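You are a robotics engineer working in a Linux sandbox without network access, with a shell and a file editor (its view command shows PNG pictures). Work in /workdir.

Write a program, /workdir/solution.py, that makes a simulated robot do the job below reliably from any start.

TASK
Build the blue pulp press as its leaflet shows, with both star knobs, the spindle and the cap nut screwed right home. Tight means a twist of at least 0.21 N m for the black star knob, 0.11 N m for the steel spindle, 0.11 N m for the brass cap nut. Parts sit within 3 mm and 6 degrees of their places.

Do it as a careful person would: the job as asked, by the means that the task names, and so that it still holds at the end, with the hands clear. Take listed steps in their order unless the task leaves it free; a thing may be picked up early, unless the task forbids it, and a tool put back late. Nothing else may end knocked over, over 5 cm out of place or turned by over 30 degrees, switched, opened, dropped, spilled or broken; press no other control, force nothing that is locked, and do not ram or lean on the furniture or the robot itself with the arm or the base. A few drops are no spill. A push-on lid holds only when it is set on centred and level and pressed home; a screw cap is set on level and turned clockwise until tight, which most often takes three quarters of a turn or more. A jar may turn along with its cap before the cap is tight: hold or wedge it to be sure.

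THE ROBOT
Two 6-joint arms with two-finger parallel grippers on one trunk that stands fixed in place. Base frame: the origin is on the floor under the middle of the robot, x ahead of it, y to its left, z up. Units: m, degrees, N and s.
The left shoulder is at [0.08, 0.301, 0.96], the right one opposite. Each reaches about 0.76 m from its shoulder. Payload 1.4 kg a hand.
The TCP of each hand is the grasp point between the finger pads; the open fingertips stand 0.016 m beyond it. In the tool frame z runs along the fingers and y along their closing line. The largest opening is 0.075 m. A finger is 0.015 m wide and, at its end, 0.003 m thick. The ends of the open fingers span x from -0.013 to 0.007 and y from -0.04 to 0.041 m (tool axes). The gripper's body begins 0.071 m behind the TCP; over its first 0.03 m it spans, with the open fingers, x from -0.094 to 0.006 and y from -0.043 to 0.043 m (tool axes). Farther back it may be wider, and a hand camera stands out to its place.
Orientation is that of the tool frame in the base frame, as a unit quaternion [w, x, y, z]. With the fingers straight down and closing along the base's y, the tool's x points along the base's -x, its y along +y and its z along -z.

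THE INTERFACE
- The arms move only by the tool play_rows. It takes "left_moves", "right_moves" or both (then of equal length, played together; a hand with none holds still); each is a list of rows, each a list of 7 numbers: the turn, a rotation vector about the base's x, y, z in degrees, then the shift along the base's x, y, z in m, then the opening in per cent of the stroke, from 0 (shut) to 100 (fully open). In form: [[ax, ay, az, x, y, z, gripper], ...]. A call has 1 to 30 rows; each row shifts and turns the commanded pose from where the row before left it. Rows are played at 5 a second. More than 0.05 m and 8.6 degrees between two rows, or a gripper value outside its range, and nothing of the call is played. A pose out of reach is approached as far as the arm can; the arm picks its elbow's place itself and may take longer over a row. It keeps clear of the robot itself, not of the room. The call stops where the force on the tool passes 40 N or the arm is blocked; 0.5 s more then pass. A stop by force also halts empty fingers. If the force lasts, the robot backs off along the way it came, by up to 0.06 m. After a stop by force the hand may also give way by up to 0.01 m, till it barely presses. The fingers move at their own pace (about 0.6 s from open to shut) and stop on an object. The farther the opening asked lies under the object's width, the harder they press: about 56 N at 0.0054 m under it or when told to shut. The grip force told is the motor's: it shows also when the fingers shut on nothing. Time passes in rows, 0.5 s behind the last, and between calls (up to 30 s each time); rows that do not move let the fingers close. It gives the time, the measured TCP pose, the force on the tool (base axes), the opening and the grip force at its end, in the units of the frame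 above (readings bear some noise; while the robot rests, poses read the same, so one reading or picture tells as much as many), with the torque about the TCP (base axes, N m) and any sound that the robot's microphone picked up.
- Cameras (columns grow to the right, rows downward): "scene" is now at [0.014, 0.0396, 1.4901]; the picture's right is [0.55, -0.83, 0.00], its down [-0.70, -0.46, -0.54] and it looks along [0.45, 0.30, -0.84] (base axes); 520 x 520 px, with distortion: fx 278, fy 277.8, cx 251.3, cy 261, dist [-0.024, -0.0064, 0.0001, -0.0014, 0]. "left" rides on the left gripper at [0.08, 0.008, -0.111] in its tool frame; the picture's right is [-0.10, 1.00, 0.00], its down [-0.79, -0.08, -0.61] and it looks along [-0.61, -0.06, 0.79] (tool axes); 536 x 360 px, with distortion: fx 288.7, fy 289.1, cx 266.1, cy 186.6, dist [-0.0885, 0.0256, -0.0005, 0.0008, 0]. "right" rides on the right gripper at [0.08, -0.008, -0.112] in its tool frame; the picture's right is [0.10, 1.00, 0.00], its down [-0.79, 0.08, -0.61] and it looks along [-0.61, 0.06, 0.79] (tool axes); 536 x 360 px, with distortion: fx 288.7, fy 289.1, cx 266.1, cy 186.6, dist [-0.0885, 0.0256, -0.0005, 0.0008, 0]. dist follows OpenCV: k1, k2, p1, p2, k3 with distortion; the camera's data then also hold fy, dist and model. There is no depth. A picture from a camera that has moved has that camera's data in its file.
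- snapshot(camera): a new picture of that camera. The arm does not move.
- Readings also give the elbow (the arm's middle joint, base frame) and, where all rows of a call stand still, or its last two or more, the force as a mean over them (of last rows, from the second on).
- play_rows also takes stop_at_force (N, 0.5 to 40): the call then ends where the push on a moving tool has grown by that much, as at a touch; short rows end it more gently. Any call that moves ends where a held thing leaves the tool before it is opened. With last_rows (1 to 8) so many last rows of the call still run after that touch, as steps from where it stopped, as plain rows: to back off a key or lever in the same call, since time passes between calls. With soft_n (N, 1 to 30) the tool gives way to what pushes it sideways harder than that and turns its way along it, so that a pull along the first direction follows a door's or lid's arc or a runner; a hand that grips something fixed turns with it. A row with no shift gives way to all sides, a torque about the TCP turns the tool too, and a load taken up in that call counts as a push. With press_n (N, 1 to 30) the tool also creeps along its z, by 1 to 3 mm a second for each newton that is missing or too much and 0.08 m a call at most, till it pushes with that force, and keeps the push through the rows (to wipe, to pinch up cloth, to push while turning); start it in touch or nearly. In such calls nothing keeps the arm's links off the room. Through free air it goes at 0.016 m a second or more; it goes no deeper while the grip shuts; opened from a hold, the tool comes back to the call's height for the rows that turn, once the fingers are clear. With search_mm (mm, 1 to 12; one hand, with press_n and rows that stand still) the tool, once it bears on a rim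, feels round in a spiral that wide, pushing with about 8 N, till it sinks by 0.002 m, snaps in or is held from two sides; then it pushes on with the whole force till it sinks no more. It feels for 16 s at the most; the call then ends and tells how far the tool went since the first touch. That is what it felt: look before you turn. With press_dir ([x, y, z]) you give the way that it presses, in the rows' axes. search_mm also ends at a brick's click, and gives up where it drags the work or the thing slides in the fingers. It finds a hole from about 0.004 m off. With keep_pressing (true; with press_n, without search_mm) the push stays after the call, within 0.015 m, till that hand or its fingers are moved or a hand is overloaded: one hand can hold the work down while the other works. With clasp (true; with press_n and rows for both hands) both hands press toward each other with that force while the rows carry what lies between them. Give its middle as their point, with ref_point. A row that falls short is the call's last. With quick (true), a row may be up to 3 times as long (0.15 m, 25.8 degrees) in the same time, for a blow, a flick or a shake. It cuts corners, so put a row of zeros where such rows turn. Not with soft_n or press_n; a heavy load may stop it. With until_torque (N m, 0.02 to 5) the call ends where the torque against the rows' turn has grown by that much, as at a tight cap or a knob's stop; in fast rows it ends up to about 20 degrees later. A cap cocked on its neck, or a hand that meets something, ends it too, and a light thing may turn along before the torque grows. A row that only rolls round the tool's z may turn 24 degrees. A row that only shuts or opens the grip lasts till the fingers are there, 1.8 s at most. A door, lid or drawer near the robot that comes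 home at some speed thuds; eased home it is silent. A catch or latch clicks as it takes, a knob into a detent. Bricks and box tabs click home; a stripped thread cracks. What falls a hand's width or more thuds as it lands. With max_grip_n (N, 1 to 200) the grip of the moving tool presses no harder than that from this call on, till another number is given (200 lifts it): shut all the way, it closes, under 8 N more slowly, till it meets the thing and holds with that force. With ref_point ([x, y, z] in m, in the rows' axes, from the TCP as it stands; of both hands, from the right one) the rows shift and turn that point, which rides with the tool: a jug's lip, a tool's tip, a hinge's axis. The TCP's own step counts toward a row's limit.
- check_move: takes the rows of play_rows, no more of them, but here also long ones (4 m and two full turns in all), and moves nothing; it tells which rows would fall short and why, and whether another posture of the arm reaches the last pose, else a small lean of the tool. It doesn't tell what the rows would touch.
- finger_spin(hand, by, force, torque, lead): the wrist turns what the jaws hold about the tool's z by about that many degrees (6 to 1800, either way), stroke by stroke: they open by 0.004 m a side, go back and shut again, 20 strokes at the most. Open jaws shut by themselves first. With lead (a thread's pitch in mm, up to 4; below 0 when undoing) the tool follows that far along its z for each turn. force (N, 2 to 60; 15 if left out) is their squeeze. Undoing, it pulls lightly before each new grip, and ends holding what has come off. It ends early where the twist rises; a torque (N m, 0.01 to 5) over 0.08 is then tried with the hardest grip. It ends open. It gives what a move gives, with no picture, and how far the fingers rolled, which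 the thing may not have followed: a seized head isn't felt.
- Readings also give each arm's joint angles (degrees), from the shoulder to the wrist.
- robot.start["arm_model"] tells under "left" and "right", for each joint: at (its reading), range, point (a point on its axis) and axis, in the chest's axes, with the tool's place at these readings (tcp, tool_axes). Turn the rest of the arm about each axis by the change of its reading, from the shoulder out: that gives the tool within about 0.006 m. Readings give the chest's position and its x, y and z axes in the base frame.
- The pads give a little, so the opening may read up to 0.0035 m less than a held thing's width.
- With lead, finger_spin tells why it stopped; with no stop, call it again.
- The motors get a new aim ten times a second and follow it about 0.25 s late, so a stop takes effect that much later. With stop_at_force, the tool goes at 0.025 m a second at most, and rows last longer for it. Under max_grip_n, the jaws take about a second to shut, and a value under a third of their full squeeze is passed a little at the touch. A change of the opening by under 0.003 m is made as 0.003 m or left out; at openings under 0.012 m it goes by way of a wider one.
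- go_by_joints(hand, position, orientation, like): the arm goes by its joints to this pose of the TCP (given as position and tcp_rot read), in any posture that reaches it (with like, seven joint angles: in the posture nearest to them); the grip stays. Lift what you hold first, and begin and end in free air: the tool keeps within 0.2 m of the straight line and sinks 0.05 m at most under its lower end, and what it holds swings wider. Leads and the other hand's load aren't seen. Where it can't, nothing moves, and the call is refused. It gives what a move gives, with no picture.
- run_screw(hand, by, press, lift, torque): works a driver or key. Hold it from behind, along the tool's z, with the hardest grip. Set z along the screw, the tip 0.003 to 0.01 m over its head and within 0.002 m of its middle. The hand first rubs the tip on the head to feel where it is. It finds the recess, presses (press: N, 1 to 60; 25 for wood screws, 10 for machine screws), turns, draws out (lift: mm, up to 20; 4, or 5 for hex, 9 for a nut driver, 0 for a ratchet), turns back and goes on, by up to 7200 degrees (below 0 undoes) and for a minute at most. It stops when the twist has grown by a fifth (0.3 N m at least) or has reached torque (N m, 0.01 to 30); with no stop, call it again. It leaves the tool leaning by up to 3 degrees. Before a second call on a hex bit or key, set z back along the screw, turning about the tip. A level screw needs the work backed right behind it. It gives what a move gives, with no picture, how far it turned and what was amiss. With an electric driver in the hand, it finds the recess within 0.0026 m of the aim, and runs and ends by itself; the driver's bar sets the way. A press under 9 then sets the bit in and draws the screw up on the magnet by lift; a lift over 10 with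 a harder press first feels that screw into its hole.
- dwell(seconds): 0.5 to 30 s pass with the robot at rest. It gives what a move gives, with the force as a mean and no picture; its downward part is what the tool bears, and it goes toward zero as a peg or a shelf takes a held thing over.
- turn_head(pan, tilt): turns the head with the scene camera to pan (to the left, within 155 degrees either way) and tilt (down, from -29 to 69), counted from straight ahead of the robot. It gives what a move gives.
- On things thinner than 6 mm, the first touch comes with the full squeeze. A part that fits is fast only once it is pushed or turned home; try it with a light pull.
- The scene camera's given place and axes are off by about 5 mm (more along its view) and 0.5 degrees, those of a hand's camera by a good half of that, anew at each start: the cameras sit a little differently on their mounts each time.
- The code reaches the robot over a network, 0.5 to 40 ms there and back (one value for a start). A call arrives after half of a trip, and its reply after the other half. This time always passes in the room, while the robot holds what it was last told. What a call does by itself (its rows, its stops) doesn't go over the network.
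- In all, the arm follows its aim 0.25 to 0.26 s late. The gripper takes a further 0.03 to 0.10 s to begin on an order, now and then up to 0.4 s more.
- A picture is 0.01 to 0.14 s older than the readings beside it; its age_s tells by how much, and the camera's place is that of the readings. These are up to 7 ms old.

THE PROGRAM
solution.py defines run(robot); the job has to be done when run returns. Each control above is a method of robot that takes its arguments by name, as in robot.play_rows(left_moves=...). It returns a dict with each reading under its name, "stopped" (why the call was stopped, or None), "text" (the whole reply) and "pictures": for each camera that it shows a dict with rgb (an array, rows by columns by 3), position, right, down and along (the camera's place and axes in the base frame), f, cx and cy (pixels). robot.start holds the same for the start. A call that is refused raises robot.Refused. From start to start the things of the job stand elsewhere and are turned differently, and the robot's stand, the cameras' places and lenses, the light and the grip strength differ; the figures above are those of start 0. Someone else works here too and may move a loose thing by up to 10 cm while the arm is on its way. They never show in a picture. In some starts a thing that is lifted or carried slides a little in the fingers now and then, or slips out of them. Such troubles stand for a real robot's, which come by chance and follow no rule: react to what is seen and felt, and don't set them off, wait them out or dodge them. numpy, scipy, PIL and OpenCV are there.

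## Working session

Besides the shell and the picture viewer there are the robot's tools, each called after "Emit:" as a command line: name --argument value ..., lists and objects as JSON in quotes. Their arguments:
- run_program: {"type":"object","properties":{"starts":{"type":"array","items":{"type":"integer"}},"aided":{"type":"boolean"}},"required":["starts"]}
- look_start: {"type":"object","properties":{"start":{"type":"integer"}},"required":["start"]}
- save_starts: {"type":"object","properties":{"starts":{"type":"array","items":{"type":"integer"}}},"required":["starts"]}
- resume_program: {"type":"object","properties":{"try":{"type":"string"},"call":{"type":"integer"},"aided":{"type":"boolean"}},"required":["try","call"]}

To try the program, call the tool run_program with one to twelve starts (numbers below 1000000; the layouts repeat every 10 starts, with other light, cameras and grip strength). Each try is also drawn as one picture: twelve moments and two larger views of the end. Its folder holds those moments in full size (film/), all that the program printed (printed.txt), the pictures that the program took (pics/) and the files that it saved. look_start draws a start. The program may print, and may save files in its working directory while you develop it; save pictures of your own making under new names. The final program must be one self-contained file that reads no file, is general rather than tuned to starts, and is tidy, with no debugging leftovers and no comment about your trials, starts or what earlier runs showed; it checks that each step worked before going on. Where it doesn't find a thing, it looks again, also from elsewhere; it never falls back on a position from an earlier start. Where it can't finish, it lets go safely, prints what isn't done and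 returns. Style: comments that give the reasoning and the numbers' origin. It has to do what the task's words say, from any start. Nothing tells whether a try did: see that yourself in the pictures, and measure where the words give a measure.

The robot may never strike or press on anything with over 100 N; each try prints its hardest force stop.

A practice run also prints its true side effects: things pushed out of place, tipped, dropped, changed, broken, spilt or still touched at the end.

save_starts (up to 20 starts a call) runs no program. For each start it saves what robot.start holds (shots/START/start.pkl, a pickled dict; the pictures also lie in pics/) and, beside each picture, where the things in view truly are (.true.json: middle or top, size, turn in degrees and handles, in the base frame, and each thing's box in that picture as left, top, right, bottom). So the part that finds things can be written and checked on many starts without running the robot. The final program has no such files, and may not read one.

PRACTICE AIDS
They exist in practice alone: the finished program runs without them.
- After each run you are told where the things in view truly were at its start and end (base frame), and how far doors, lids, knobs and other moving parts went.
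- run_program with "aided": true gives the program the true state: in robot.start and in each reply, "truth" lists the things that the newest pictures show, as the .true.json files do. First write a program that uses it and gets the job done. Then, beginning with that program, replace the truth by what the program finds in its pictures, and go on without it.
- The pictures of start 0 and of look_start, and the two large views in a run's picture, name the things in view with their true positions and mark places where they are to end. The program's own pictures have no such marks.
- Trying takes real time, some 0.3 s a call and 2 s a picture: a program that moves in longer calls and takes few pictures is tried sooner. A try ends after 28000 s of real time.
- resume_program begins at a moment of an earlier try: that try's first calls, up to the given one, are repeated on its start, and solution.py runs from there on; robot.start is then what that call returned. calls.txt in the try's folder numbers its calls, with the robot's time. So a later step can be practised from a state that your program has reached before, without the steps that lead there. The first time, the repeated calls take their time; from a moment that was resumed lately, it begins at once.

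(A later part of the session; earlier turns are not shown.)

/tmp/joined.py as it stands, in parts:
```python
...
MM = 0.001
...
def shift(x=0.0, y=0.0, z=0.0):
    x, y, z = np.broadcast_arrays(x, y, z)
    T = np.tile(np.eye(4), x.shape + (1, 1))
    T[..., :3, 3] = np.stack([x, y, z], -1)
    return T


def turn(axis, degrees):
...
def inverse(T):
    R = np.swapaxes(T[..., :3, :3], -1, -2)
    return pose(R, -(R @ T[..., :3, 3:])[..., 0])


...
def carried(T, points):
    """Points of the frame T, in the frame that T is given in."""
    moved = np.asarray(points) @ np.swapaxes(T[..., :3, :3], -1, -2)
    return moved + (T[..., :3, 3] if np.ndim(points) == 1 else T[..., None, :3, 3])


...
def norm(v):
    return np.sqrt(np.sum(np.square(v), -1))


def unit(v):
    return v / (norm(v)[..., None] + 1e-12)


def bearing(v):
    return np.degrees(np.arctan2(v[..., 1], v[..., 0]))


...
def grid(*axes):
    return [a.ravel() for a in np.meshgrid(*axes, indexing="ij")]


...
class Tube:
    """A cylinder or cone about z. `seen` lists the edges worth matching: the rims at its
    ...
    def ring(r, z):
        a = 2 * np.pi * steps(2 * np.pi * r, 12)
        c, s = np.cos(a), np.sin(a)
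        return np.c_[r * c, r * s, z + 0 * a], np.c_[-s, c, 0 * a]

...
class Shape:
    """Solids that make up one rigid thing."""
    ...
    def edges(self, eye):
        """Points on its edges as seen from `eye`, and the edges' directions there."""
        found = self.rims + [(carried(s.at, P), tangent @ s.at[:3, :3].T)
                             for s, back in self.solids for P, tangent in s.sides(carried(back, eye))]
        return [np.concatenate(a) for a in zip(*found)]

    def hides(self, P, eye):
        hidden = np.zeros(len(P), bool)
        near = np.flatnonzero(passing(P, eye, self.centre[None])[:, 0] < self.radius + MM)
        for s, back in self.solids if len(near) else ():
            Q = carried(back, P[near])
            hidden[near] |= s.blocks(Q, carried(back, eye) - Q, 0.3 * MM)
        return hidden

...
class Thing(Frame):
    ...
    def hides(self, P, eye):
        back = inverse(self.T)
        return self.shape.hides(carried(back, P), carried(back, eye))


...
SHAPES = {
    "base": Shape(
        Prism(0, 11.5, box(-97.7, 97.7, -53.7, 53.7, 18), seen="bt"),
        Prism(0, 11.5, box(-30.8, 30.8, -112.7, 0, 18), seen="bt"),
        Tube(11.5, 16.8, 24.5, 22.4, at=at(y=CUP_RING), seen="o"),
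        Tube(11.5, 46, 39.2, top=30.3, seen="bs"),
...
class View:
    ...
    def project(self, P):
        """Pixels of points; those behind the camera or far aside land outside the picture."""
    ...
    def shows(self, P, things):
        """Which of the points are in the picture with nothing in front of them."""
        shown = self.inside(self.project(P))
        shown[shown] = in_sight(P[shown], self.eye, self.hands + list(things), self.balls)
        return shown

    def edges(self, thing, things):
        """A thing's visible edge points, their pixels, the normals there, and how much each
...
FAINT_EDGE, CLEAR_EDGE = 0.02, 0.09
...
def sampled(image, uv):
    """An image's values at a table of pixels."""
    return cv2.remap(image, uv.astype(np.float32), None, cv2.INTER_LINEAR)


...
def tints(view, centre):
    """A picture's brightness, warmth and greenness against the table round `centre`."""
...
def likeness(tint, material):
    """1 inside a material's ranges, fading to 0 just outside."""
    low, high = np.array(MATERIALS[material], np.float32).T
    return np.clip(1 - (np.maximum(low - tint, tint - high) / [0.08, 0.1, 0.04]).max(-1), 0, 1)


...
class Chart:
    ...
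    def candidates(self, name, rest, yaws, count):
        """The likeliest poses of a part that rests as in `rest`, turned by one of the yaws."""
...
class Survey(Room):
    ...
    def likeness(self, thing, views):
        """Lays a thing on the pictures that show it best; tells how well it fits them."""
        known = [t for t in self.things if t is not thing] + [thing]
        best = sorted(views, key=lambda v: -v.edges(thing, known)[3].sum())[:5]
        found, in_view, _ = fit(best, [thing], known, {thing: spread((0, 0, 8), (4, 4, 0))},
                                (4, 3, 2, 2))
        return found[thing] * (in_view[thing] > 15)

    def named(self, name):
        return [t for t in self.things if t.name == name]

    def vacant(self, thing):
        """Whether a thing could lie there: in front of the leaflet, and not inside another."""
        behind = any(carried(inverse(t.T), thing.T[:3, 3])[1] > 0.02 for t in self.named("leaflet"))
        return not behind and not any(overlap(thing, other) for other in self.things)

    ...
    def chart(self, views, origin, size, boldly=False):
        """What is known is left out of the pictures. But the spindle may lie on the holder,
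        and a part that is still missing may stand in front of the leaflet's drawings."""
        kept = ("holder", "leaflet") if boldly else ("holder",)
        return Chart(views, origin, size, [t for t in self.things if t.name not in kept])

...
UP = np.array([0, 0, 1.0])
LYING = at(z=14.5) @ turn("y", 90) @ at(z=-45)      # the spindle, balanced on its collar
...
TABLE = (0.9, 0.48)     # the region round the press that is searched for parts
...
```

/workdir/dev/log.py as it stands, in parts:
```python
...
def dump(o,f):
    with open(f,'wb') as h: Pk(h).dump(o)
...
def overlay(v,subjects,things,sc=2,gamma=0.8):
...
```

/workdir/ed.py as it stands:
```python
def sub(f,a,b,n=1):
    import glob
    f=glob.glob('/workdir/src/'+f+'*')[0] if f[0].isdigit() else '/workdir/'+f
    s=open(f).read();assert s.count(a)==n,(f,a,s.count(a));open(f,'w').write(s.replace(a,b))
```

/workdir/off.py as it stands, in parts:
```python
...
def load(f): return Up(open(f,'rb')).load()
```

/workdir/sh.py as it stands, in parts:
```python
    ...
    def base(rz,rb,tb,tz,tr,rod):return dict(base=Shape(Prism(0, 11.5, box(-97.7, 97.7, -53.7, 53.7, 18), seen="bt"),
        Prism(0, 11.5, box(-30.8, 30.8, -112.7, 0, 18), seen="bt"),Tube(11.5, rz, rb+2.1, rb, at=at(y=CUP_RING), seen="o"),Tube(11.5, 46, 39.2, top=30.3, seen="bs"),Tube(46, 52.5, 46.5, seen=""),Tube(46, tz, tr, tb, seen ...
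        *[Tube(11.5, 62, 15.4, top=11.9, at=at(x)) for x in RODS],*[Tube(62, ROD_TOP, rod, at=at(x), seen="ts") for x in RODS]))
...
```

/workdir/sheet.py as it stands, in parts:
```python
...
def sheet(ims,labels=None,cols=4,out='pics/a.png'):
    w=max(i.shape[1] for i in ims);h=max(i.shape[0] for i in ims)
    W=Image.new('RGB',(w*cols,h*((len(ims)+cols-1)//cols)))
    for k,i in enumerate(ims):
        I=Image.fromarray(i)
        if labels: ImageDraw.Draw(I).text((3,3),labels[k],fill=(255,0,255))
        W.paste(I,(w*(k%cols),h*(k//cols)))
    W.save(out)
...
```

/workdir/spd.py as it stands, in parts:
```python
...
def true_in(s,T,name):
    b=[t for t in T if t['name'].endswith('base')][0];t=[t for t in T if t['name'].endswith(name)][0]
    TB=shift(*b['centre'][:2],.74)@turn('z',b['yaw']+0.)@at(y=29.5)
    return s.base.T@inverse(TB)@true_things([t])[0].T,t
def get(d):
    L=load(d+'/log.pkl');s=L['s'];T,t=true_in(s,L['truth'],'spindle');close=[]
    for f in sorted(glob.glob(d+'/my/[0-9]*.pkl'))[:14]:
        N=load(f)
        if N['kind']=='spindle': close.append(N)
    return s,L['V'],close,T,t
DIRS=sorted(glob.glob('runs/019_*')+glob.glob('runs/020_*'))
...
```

View /workdir/pics/a.png

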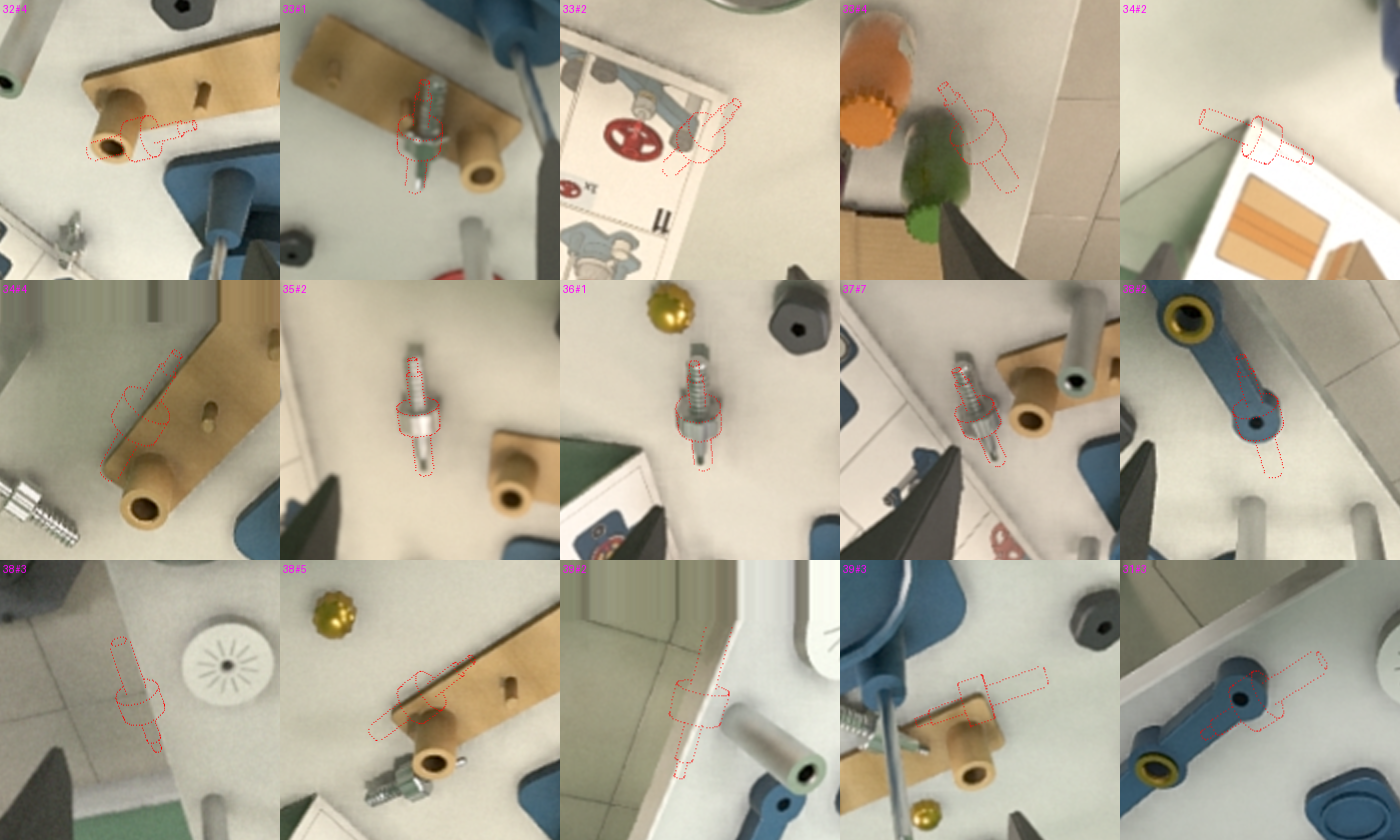

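```bash
cd /workdir && cat > b2.py <<'E'
"""features of spindle poses near glint candidates -> spf.pkl"""
from spd import *
def channels(v,centre):
    gx,gy=v.slope
    xx,yy,xy=(cv2.GaussianBlur((a*b).sum(2),(0,0),1) for a,b in((gx,gx),(gy,gy),(gx,gy)))
    e=(xx+yy)/2;t=tints(v,centre);bare=cv2.erode(np.float32(likeness(t,'steel')),np.ones((3,3)));bare0=np.float32(likeness(t,'steel'))
    busy=e/(e+(2*FAINT_EDGE)**2);L=np.dstack([(xx-yy)/2,xy])/(e+(1.5*FAINT_EDGE)**2)[...,None]
    g=np.clip(t[...,0]*128,0,255).astype(np.uint8);dark=np.clip(1-t[...,0]/(cv2.medianBlur(g,41)/128.+.02),-.3,.3)/.3
    return np.float32(np.dstack([busy*bare,L*bare[...,None],np.abs(dark)*bare0,dark*bare0,1-bare0]))
def R(z): return np.select([z<0,z<37,z<53,z<76,z<86],[0,6.5,14.2,4.9,2.9],0)
def regions():
    Z=[];S=[];G=[]
    def add(g,zs,ss):
        for z in zs:
            for s in ss: Z.append(z);S.append(s);G.append(g)
    add(0,np.arange(2,36,3.),(-3.5,0,3.5));add(1,(40,45,50),np.arange(-12,13,4.));add(2,np.arange(56,76,3.),(-4,0,4));add(3,(78,81,84),(-2,2))
    add(4,np.arange(0,34,5.),(-11,11));add(5,(37,45,53),(-19,19));add(6,np.arange(58,78,4.),(-9,9));add(7,(82,87),(-7,7));add(7,(91,),(0,));add(8,(-7,),(-4,0,4))
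    add(9,np.arange(3,34,4.),(-6.5,6.5))
    return np.array(Z)*MM,np.array(S)*MM,np.array(G)
Z,S,G=regions();NG=10
def feats(v,ch,things,poses,moves):
    F=np.zeros((len(poses),len(moves),NG,5),np.float32);W=np.zeros((len(poses),NG),np.float32)
    for i,T in enumerate(poses):
        ax=T[:3,2];c=carried(T,[0,0,.045]);lat=unit(np.cross(ax,c-v.eye));P=T[:3,3]+Z[:,None]*ax+S[:,None]*lat
        collar=Thing('',COLLAR,T);far=P+(P-v.eye)*.3
        ok=v.shows(P,things)&((G==1)|~collar.hides(far,v.eye))
        if not ok.any():continue
        P=P[ok];g=G[ok];d=v.project(c+ax*1e-3)-v.project(c);a=np.radians(2*bearing(d))
        uv=v.project(P+moves[:,None]);s=np.dstack([sampled(ch[...,:3].copy() if 0 else ch[0],uv),sampled(ch[1],uv)])
        f=np.stack([s[...,0],s[...,1]*np.cos(a)+s[...,2]*np.sin(a),s[...,3],s[...,4],s[...,5]],-1)
        A=(g[:,None]==np.arange(NG))/np.bincount(G);F[i]=np.einsum('mpk,pg->mgk',f,A.astype(np.float32));W[i]=A.sum(0)
    return F,W
COLLAR=Shape(Tube(36,54,15.5))
if __name__=='__main__':
  out=[]
  for d in DIRS[int(sys.argv[1])::2]:
    s,V,close,T,t=get(d);s.things=[x for x in s.things if x.name!='spindle'];c=carried(T,[0,0,.045]);t0=time.time()
    ch=s.chart(V,s.base.T,TABLE);C=[(X@inverse(LYING))[:3,3] for X in ch.candidates('spindle',LYING,range(0,180,6),10)]
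    rank=[i for i,p in enumerate(C) if norm((p-c)[:2])<.025];vac=[s.vacant(Thing('spindle',SHAPES['spindle'],X)) for X in ch.candidates('spindle',LYING,range(0,180,6),10)]
    print(d[-2:],'rank',rank,[vac[i] for i in rank],[round(norm((C[i]-c)[:2])*1e3) for i in rank],flush=True)
    A=V[1:]+[v for N in close for v in N['views']];cache={};places=[np.r_[c[:2],s.table]]+[p for i,p in enumerate(C) if i not in rank][:7]+[carried(h.T,[0,.052,0]) for h in s.named('holder') if norm((carried(h.T,[0,.052,0])-c)[:2])>.04]
    x,y=grid(*[np.arange(-12,13,2)*MM]*2);moves=np.c_[x,y,0*x];rec=[]
    for k,p in enumerate(places):
        p=p+[0,0,c[2]-s.table-.0145 if k==0 and c[2]-s.table>.019 else 0];poses=shift(*p)@turn('z',np.arange(0,360,6))@LYING;ring=p+Tube.ring(.04,.0145)[0][::10]
        q=[v.shows(ring,s.things).mean()**2*(v.eye-p)[2]/norm(v.eye-p)**3 for v in A];best=np.argsort(q)[::-1][:2];F=0;W=0
        for i in best:
            if i not in cache: X=channels(A[i],s.base.T[:3,3]);cache[i]=(X[...,:3].copy(),X[...,3:].copy())
            f,w=feats(A[i],cache[i],s.things,poses,moves);F=F+f;W=W+w
        cen=carried(poses,[0,0,.045])[:,None]+moves;dist=norm((cen-c)[...,:2]);dot=(poses[:,:3,2]@T[:3,2])[:,None]+0*dist
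        rec.append((np.concatenate([F,np.broadcast_to(W[:,None,:,None],F.shape[:3]+(1,))],-1).reshape(-1,NG,6).astype(np.float16),dist.ravel(),dot.ravel()))
    pickle.dump(rec,open('/tmp/spf%s.pkl'%d[-2:],'wb'))
E
(python3 b2.py 0 > /tmp/o0 2>&1 &); python3 b2.py 1; sleep 20; cat /tmp/o0
```

```text
21 rank [1, 7, 9] [True, True, True] [10, 18, 25]
23 rank [3] [True] [10]
25 rank [0, 6] [True, True] [12, 15]
27 rank [1] [True] [9]
29 rank [0] [True] [6]
31 rank [4] [True] [6]
33 rank [2] [True] [10]
35 rank [1, 4] [True, True] [10, 16]
37 rank [0, 6] [True, True] [8, 16]
39 rank [0, 6] [True, True] [7, 18]
20 rank [4, 7] [True, True] [13, 18]
22 rank [0, 7] [True, True] [14, 17]
24 rank [0, 1, 3] [True, True, True] [7, 19, 18]
26 rank [0, 4] [True, True] [7, 19]
28 rank [0, 1] [True, True] [25, 4]
30 rank [0, 2] [True, True] [14, 11]
32 rank [0, 2, 4] [True, True, True] [14, 19, 17]
34 rank [0, 3] [True, True] [7, 19]
36 rank [0, 4] [True, True] [9, 20]
38 rank [0, 2] [True, True] [9, 18]
```

```bash
cd /workdir && cat > b3.py <<'E'
import pickle,glob,numpy as np
from scipy.optimize import minimize
np.set_printoptions(suppress=True,precision=1,linewidth=170)
D=[]
for f in sorted(glob.glob('/tmp/spf*.pkl')):
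    r=pickle.load(open(f,'rb'));F=np.concatenate([x[0] for x in r]).reshape(-1,60);dist=np.concatenate([x[1] for x in r]);dot=np.concatenate([x[2] for x in r])
    pos=(dist<.0045)&(dot>.985);flip=(dist<.015)&(dot<-.9);neg=(dist>.012)&~flip|(abs(dot)<.9)
    D.append((f[-6:-4],F,pos,flip,neg,dist))
def ev(w,show=True):
    o=[]
    for n,F,pos,flip,neg,dist in D:
        m=F.astype(np.float32)@np.float32(w);o.append((m[pos].max(),m[flip].max(),m[neg&(dist<.03)].max(),m[dist>=.03].max()))
    o=np.array(o)
    if show:
        for l,r in zip(('true','flip','near','else'),o.T):print(l,r)
        print('wrong flips',(o[:,1]>o[:,0]).sum(),'near',(o[:,2]>o[:,0]).sum(),'else',(o[:,3]>o[:,0]).sum())
    return o
def train(mask,lam=.02,it=5):
    w=np.zeros(60);rng=np.random.default_rng(0);S=[np.r_[np.flatnonzero(p),rng.choice(np.flatnonzero(n|f),300)] for _,F,p,f,n,_ in D]
    for k in range(it):
        X=[(D[i][1][s].astype(float)*mask,D[i][2][s]) for i,s in enumerate(S)]
        def loss(w):
            L=lam*w@w;g=2*lam*w
            for F,p in X:
                m=F@w;e=np.exp(m-m.max())+1e-300;L+=np.log(e.sum()/e[p].sum());g=g+e@F/e.sum()-e[p]@F[p]/e[p].sum()
            return L,g
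        w=minimize(loss,w,jac=True,method='L-BFGS-B').x*mask
        for i,(_,F,p,f,n,_) in enumerate(D):
            m=F.astype(np.float32)@np.float32(w);S[i]=np.unique(np.r_[S[i],np.argsort(-np.where(n,m,-99))[:300],np.argsort(-np.where(f,m,-99))[:60]])
    return w
if __name__=='__main__':
  for name,cols in(('all',[0,1,2,3,4,5]),('busy,lines,colour',[0,1,4,5]),('busy,lines',[0,1])):
    M=np.zeros((10,6));M[:,cols]=1;w=train(M.ravel(),.1);print(name);print(w.reshape(10,6).T[cols]);ev(w)
E
python3 b3.py
```

```text
all
[[-0.4  3.3  0.9 -1.  -0.5  3.1 -0.3  1.2 -0.6  0.3]
 [-0.8 -1.  -0.6  0.8 -0.8  1.3  0.5 -2.   2.9 -0.5]
 [-0.4  1.1 -0.4  1.5 -2.3  0.3 -1.7 -1.6 -1.9  1.1]
 [ 1.1 -1.5 -1.1  1.5 -1.1  0.6 -0.6 -1.4  0.9  2.3]
 [ 0.1 -1.1  0.5  0.9  1.2  0.8  0.2 -1.  -0.9  0.5]
 [-0.5 -0.6 -0.1  0.2 -0.1 -1.4  1.   0.5  0.5 -0.5]]
true [12.2 15.9 10.6 12.3 19.2 16.7 12.  13.6 14.8 10.2 15.8 16.3 10.2 12.3 17.2 16.3 12.5 15.8 14.1  9.6]
flip [ 8.6 12.5  8.2  8.5 16.2 12.1 11.4  9.5  9.2  8.2 11.  12.3  8.1 10.3 12.9 12.6 12.3 10.8 10.4 10.2]
near [11.8 11.2 10.5 11.4 13.9 11.7 14.6  9.8 13.1 10.8 12.1 12.3 11.2 11.7 11.9 12.8 15.6 11.9 12.6 10.5]
else [10.1 11.6  8.9 10.4 11.3  8.4 11.3 10.8  9.6  8.8  8.9  8.8  8.   8.8 10.   9.7  9.3 11.1  9.7  8.6]
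wrong flips 1 near 5 else 0
busy,lines,colour
[[ 0.4  3.   0.7  1.2 -0.2  2.7 -1.6 -0.7 -1.   0.9]
 [-0.4 -0.8 -0.6  0.1 -1.3  1.1  0.4 -0.9  2.3 -0.7]
 [ 0.2 -0.7  0.8  0.4  1.3  0.8  0.1 -0.4 -0.8  0.4]
 [-0.9 -0.1  0.4 -0.   0.2 -1.9  0.2  0.1  0.4 -0.7]]
true [ 8.1  9.2  5.7  6.5 11.3  9.5  5.7  7.4  9.4  5.4  8.7  9.4  5.   7.1  9.   9.3  6.1  8.2  8.   5. ]
flip [ 6.5  7.9  6.8  4.7 10.   8.6  5.7  6.4  6.1  4.1  7.3  7.5  6.5  6.   8.   7.2  6.9  6.8  6.6  6. ]
near [8.2 6.8 7.9 7.  9.  7.9 8.1 6.1 7.9 5.8 6.5 7.3 7.7 7.8 7.3 6.9 8.9 6.2 7.4 6.1]
else [7.4 5.9 5.5 5.7 6.1 6.  7.7 6.4 5.6 7.  5.8 5.4 5.7 5.4 5.6 5.4 6.  5.2 6.8 5. ]
wrong flips 5 near 9 else 4
busy,lines
[[ 0.5  2.1  0.4  1.1 -0.8  1.8 -1.5 -0.8 -0.7  0.6]
 [-0.4 -0.5 -0.4  0.1 -1.2  0.7  0.2 -0.6  2.  -0.8]]
true [ 8.7  9.   6.   4.5 10.9  9.9  6.3  6.9  9.7  5.7  9.9  9.6  5.6  4.6  9.6  9.9  6.7  8.9  9.   5.9]
flip [6.4 8.1 7.3 5.3 9.8 9.3 6.4 6.8 6.1 5.8 8.5 8.3 7.5 5.  8.7 8.2 7.  7.7 7.1 6.6]
near [8.4 7.4 8.3 6.7 9.1 8.8 9.3 5.9 7.9 6.8 7.6 7.7 8.  7.  8.2 8.2 9.6 7.2 8.3 7.4]
else [8.  6.3 6.5 6.5 7.  6.6 8.8 7.1 7.1 6.5 6.3 7.  7.3 6.5 6.8 6.5 7.  6.  7.7 6.9]
wrong flips 8 near 8 else 9
```

```bash
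cd /workdir && cat > b4.py <<'E'
from spd import *
ims=[];lab=[]
for d in DIRS[10:]:
    s,V,close,T,t=get(d);c=carried(T,[0,0,.043]);known=[x for x in s.things if x.name!='spindle'];ring=c+Tube.ring(.045,0)[0][::10]
    A=V[1:]+[v for N in close for v in N['views']];v=max(A,key=lambda v:v.shows(ring,known).mean()**2*(v.eye-c)[2]/norm(v.eye-c)**3)
    im=overlay(v,[],known,2,.8);sp=Thing('spindle',SHAPES['spindle'],T);P,uv,_,_=v.edges(sp,[sp])
    for p in ((uv+.5)*2).astype(int):im[p[1],p[0]]=(255,0,0)
    q=((v.project(c+np.cross(UP,T[:3,2])*.05)+.5)*2).astype(int);cv2.circle(im,tuple(map(int,q)),3,(0,0,255),-1)
    ims.append(cv2.getRectSubPix(im,(260,260),tuple(map(float,(v.project(c)+.5)*2))));lab.append(d[-2:])
sheet(ims,lab,5)
E
python3 b4.py
```

```text
(no output)
```

View /workdir/pics/a.png

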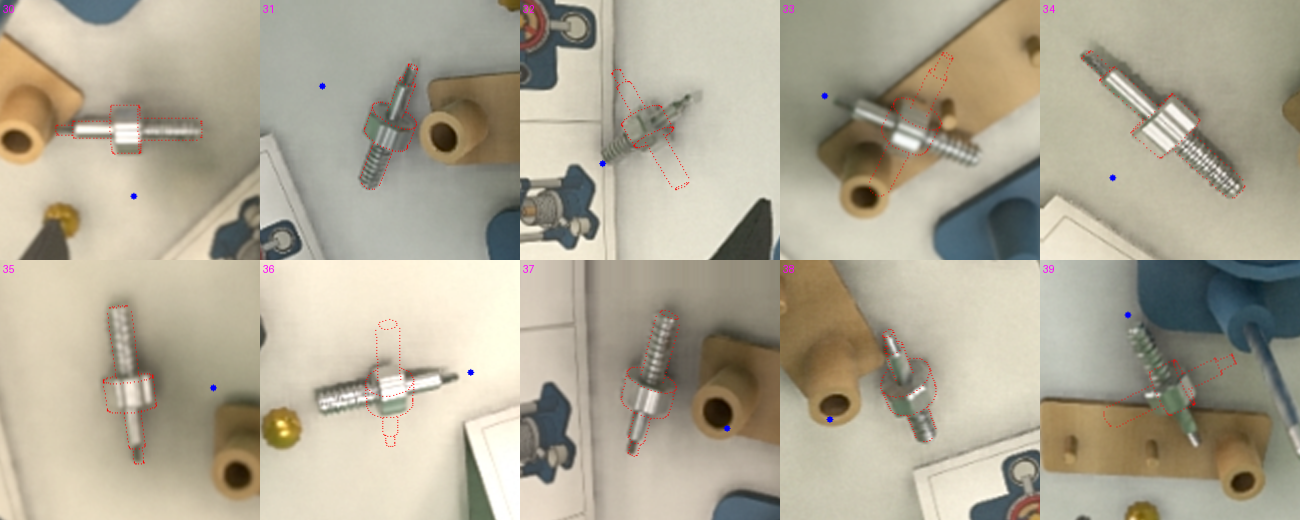

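```bash
cd /workdir && python3 - <<'E'
from ed import sub
sub('spd.py',"T,t=true_in(s,L['truth'],'spindle');close=[]","T,t=true_in(s,L['truth'],'spindle');close=[]\n    c=shift(*carried(T,[0,0,.043]));T=c@turn('z',{2:-90.,3:90.,6:90.,9:-90.}.get(int(d[-1]),0.))@inverse(c)@T")
E
(python3 b2.py 0 > /tmp/o0 2>&1 &); python3 b2.py 1 >/dev/null; sleep 15; python3 b3.py
```

```text
all
[[ 0.6  1.   0.9  0.9  0.5  0.2 -0.1 -1.9  0.8  0.7]
 [-0.7  0.3 -1.2 -0.6 -1.3 -0.9  0.7  0.3  1.5 -1.2]
 [ 0.   0.7  0.2  2.7 -0.4 -0.3 -0.1 -1.3 -0.1  0.9]
 [ 0.4 -0.5 -0.8  0.7 -0.1  0.3  0.9 -0.4 -0.5  1.3]
 [ 0.  -0.3 -0.4 -0.2  0.6  0.3  0.8  1.3 -0.5  0.2]
 [-0.4  0.1 -0.1 -0.3 -0.4 -0.1  0.2 -0.1 -0.2 -0.4]]
true [15.2 19.3 16.6 14.8 20.2 21.3 18.5 15.3 16.8 11.7 20.3 18.7 14.  14.4 19.1 20.3 21.  16.6 16.4 12.8]
flip [ 9.  15.3 12.3 11.7 18.3 16.  14.7 10.6 11.   5.7 14.6 14.5  9.8 11.2 16.2 14.7 17.1 12.1 10.2  8.8]
near [13.2 11.7 12.1  8.2 13.5 15.  11.5 11.3 12.1  8.7 13.8 13.1 10.7  8.5 13.  13.9 14.9 10.  11.6  9.7]
else [10.2  9.2  6.7  8.1  9.2  8.7 11.7  8.5  8.7  8.5 10.5  9.5  7.8  8.4 10.7  8.  12.4 11.6 11.3  8.8]
wrong flips 0 near 0 else 0
busy,lines,colour
[[ 0.5  1.7  1.8  2.5  1.1  0.5  0.4 -2.2  0.6  1.9]
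 [-0.4  0.1 -1.6 -1.  -2.3 -1.1  0.4  0.4  1.9 -2.7]
 [ 1.3 -0.8 -0.7  0.1  0.8  0.7  0.8  1.6 -1.2  0.4]
 [-0.6  0.1 -0.1 -0.4 -0.9 -0.3  0.2 -0.3 -0.  -0.8]]
true [17.4 18.6 16.8 13.6 21.7 21.  17.9 15.  17.4 12.1 19.2 18.1 12.6 13.9 18.3 20.3 21.6 14.4 17.6 12.7]
flip [11.7 15.1 11.8 11.  19.5 17.2 15.3 12.2 10.8  7.5 15.9 15.6 10.1 12.7 15.6 15.6 17.8 11.4 10.6  9.1]
near [15.9 12.1 12.9  9.8 16.4 16.  14.1 11.3 11.7 10.6 14.3 12.6  9.8 10.2 12.5 13.9 15.2  9.1 12.9 12.2]
else [12.9 10.1  7.2  9.5 11.2  9.8 12.9 10.9  8.3 10.6 12.8 14.   9.7  9.5 14.1  9.2 13.3 10.5 13.2  8.9]
wrong flips 0 near 0 else 0
busy,lines
[[ 0.6  2.4  1.2  2.9  0.1  0.2  0.1 -3.7  0.7  1.5]
 [-0.   0.2 -1.2 -1.1 -1.8 -1.6  0.4  0.8  1.9 -2.7]]
true [19.9 21.4 19.9 14.3 24.3 24.  21.3 16.5 20.7 12.1 21.7 21.3 15.3 13.9 21.9 23.5 24.7 18.2 20.1 13.8]
flip [14.  18.2 14.5 12.4 22.6 20.5 18.6 15.6 13.8  9.4 18.4 18.2 13.7 14.1 19.1 19.6 21.5 15.3 13.5 12.2]
near [17.  14.3 15.7 10.9 19.  19.4 16.5 13.6 15.3 12.1 17.2 15.  13.3 11.4 16.  16.8 19.1 13.8 15.5 14.4]
else [15.2 12.7 10.3 11.  15.2 14.1 15.1 13.6 11.4 13.3 14.  17.2 14.  12.  17.9 13.  15.7 13.1 14.8 11.8]
wrong flips 1 near 2 else 1
```

```bash
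cd /workdir && cat > b5.py <<'E'
from b3 import *
def grp(spec):
    B=[]
    for regs,ch in spec:
        M=np.zeros((10,6));
        for r in regs: M[r,ch]=1
        B.append(M.ravel())
    return np.array(B)
def train2(B,lam=.03,it=4):
    X0=[(F.astype(np.float32)@B.T.astype(np.float32)) for _,F,*_ in D];w=np.zeros(len(B));rng=np.random.default_rng(0)
    S=[np.r_[np.flatnonzero(p),rng.choice(np.flatnonzero(n|f),300)] for _,F,p,f,n,_ in D]
    for k in range(it):
        X=[(X0[i][s].astype(float),D[i][2][s]) for i,s in enumerate(S)]
        def loss(w):
            L=lam*w@w;g=2*lam*w
            for F,p in X:
                m=F@w;e=np.exp(m-m.max())+1e-300;L+=np.log(e.sum()/e[p].sum());g=g+e@F/e.sum()-e[p]@F[p]/e[p].sum()
            return L,g
        r=minimize(loss,w,jac=True,method='L-BFGS-B');w=r.x
        for i,(_,F,p,f,n,_) in enumerate(D):
            m=X0[i]@w;S[i]=np.unique(np.r_[S[i],np.argsort(-np.where(n,m,-99))[:300],np.argsort(-np.where(f,m,-99))[:60]])
    print('w',w,'loss %.1f'%r.fun);ev(w@B)
I=(0,1,2,3,9);H=(4,5,6,7,8)
train2(grp([(I,2),(I,0),((9,2,3),1),(H,2),(H,0),(I,5),(H,5)]))
train2(grp([(I,2),((9,2,3),1),(H,2),(I,5)]))
train2(grp([((0,9),2),((1,),2),((2,),2),((3,),2),((0,),1),((9,),1),((1,),1),((2,3),1),((4,5,6,8),2),((7,),2),(I,5)]))
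train2(grp([((0,9),0),((1,),0),((2,),0),((3,),0),((0,9),2),((1,),2),((2,),2),((3,),2),((9,2,3),1),((4,5,6,8),2),((7,),2),((7,),0),(I,5)]))
E
python3 b5.py
```

```text
w [ 3.2  2.9 -0.  -0.9 -0.7 -2.4  0. ] loss 18.5
true [12.7 20.7 16.1  8.1 20.4 17.1 17.4 13.9 16.4  5.2 20.9 22.8 13.9  7.  19.4 15.6 19.  16.1 14.4  4.3]
flip [12.3 16.8 14.1  8.9 23.  18.7 15.  11.4 11.6  3.2 17.3 18.  12.4  8.8 18.9 15.2 19.5 14.  11.9  4.9]
near [ 9.7 12.1 11.4  2.2 16.9 18.1 11.8  8.8 11.3  5.9 14.  14.   9.4  2.3 14.2 13.4 16.1 12.7 11.2  3.6]
else [ 9.7  5.4  3.   5.6  4.   7.5 10.8  8.8  7.7  7.1  3.4  7.8  4.   3.4  5.1  5.6  8.8  6.4 11.5  1.8]
wrong flips 6 near 2 else 1
w [ 4.4 -0.6 -1.8 -1. ] loss 22.9
true [13.2 23.4 18.7 11.2 19.3 17.4 18.1 14.5 18.2  7.1 21.9 24.7 16.7  9.7 18.4 15.6 19.  16.8 15.9  7.1]
flip [13.3 19.2 16.  11.4 23.3 18.6 16.4 11.3 13.   5.  18.3 19.6 14.5 11.3 18.8 15.9 19.6 14.5 11.9  6.8]
near [10.4 14.4 11.9  5.4 18.3 18.3 13.3 10.  11.7  7.9 14.5 15.  12.3  6.7 14.5 14.8 15.9 13.4  9.5  6.2]
else [10.3  8.6  6.1  7.8  7.5 10.5 13.8 11.3  8.   8.4  8.   9.9  8.3  7.9  8.3 10.1 10.3 10.8 13.8  5.5]
wrong flips 8 near 2 else 1
w [ 2.9  1.5  0.6  6.7 -0.6 -4.   1.6 -0.6 -0.6 -5.7 -0.6] loss 12.6
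true [12.7 21.  17.  13.8 18.6 20.2 18.8 15.6 18.2  8.2 20.5 21.3 14.  10.5 16.8 18.1 22.  14.6 18.8 10.1]
flip [10.4 16.1 14.5 10.  20.1 15.7 14.9 11.8 11.8  4.7 14.6 16.8 13.9 10.2 16.9 14.5 19.  11.7 12.1  8.1]
near [10.5 12.1 10.6  7.1 13.7 16.  10.7 10.  11.4  6.6 12.8 11.9  9.2  6.3  9.8 12.7 14.7  7.8  9.4  6.2]
else [11.9  8.3  8.8  8.4  8.6  8.4 11.7  9.2  9.5  8.5  8.9  8.8 11.6  7.6 10.7  7.8 10.7 10.6 13.1  6.1]
wrong flips 2 near 0 else 1
w [ 3.   2.1  1.9  1.7  1.4  0.4  0.3  5.9 -1.4 -0.5 -1.9 -6.1 -1.4] loss 5.0
true [12.5 19.3 14.2 12.7 20.7 21.  20.8 15.6 18.   9.3 21.8 20.4 11.3 11.  21.4 19.6 23.4 17.7 16.4 11.2]
flip [ 7.8 15.1  9.2  7.5 19.7 16.3 14.6 10.7 11.3  2.9 16.8 14.8  8.1  7.2 16.9 14.9 18.9 10.6 11.3  5. ]
near [11.3  9.3  8.1  5.7 13.4 15.6  9.6  9.4 11.4  6.7 13.8 11.6  9.1  5.8 11.6 12.8 14.7  7.5  9.6  8.4]
else [ 8.9  6.6  4.2  5.9  6.5  7.2 11.1  8.7  7.6  6.6  7.5  8.1  5.7  5.5 10.9  7.3 10.6  7.1 10.5  6.8]
wrong flips 0 near 0 else 0
```

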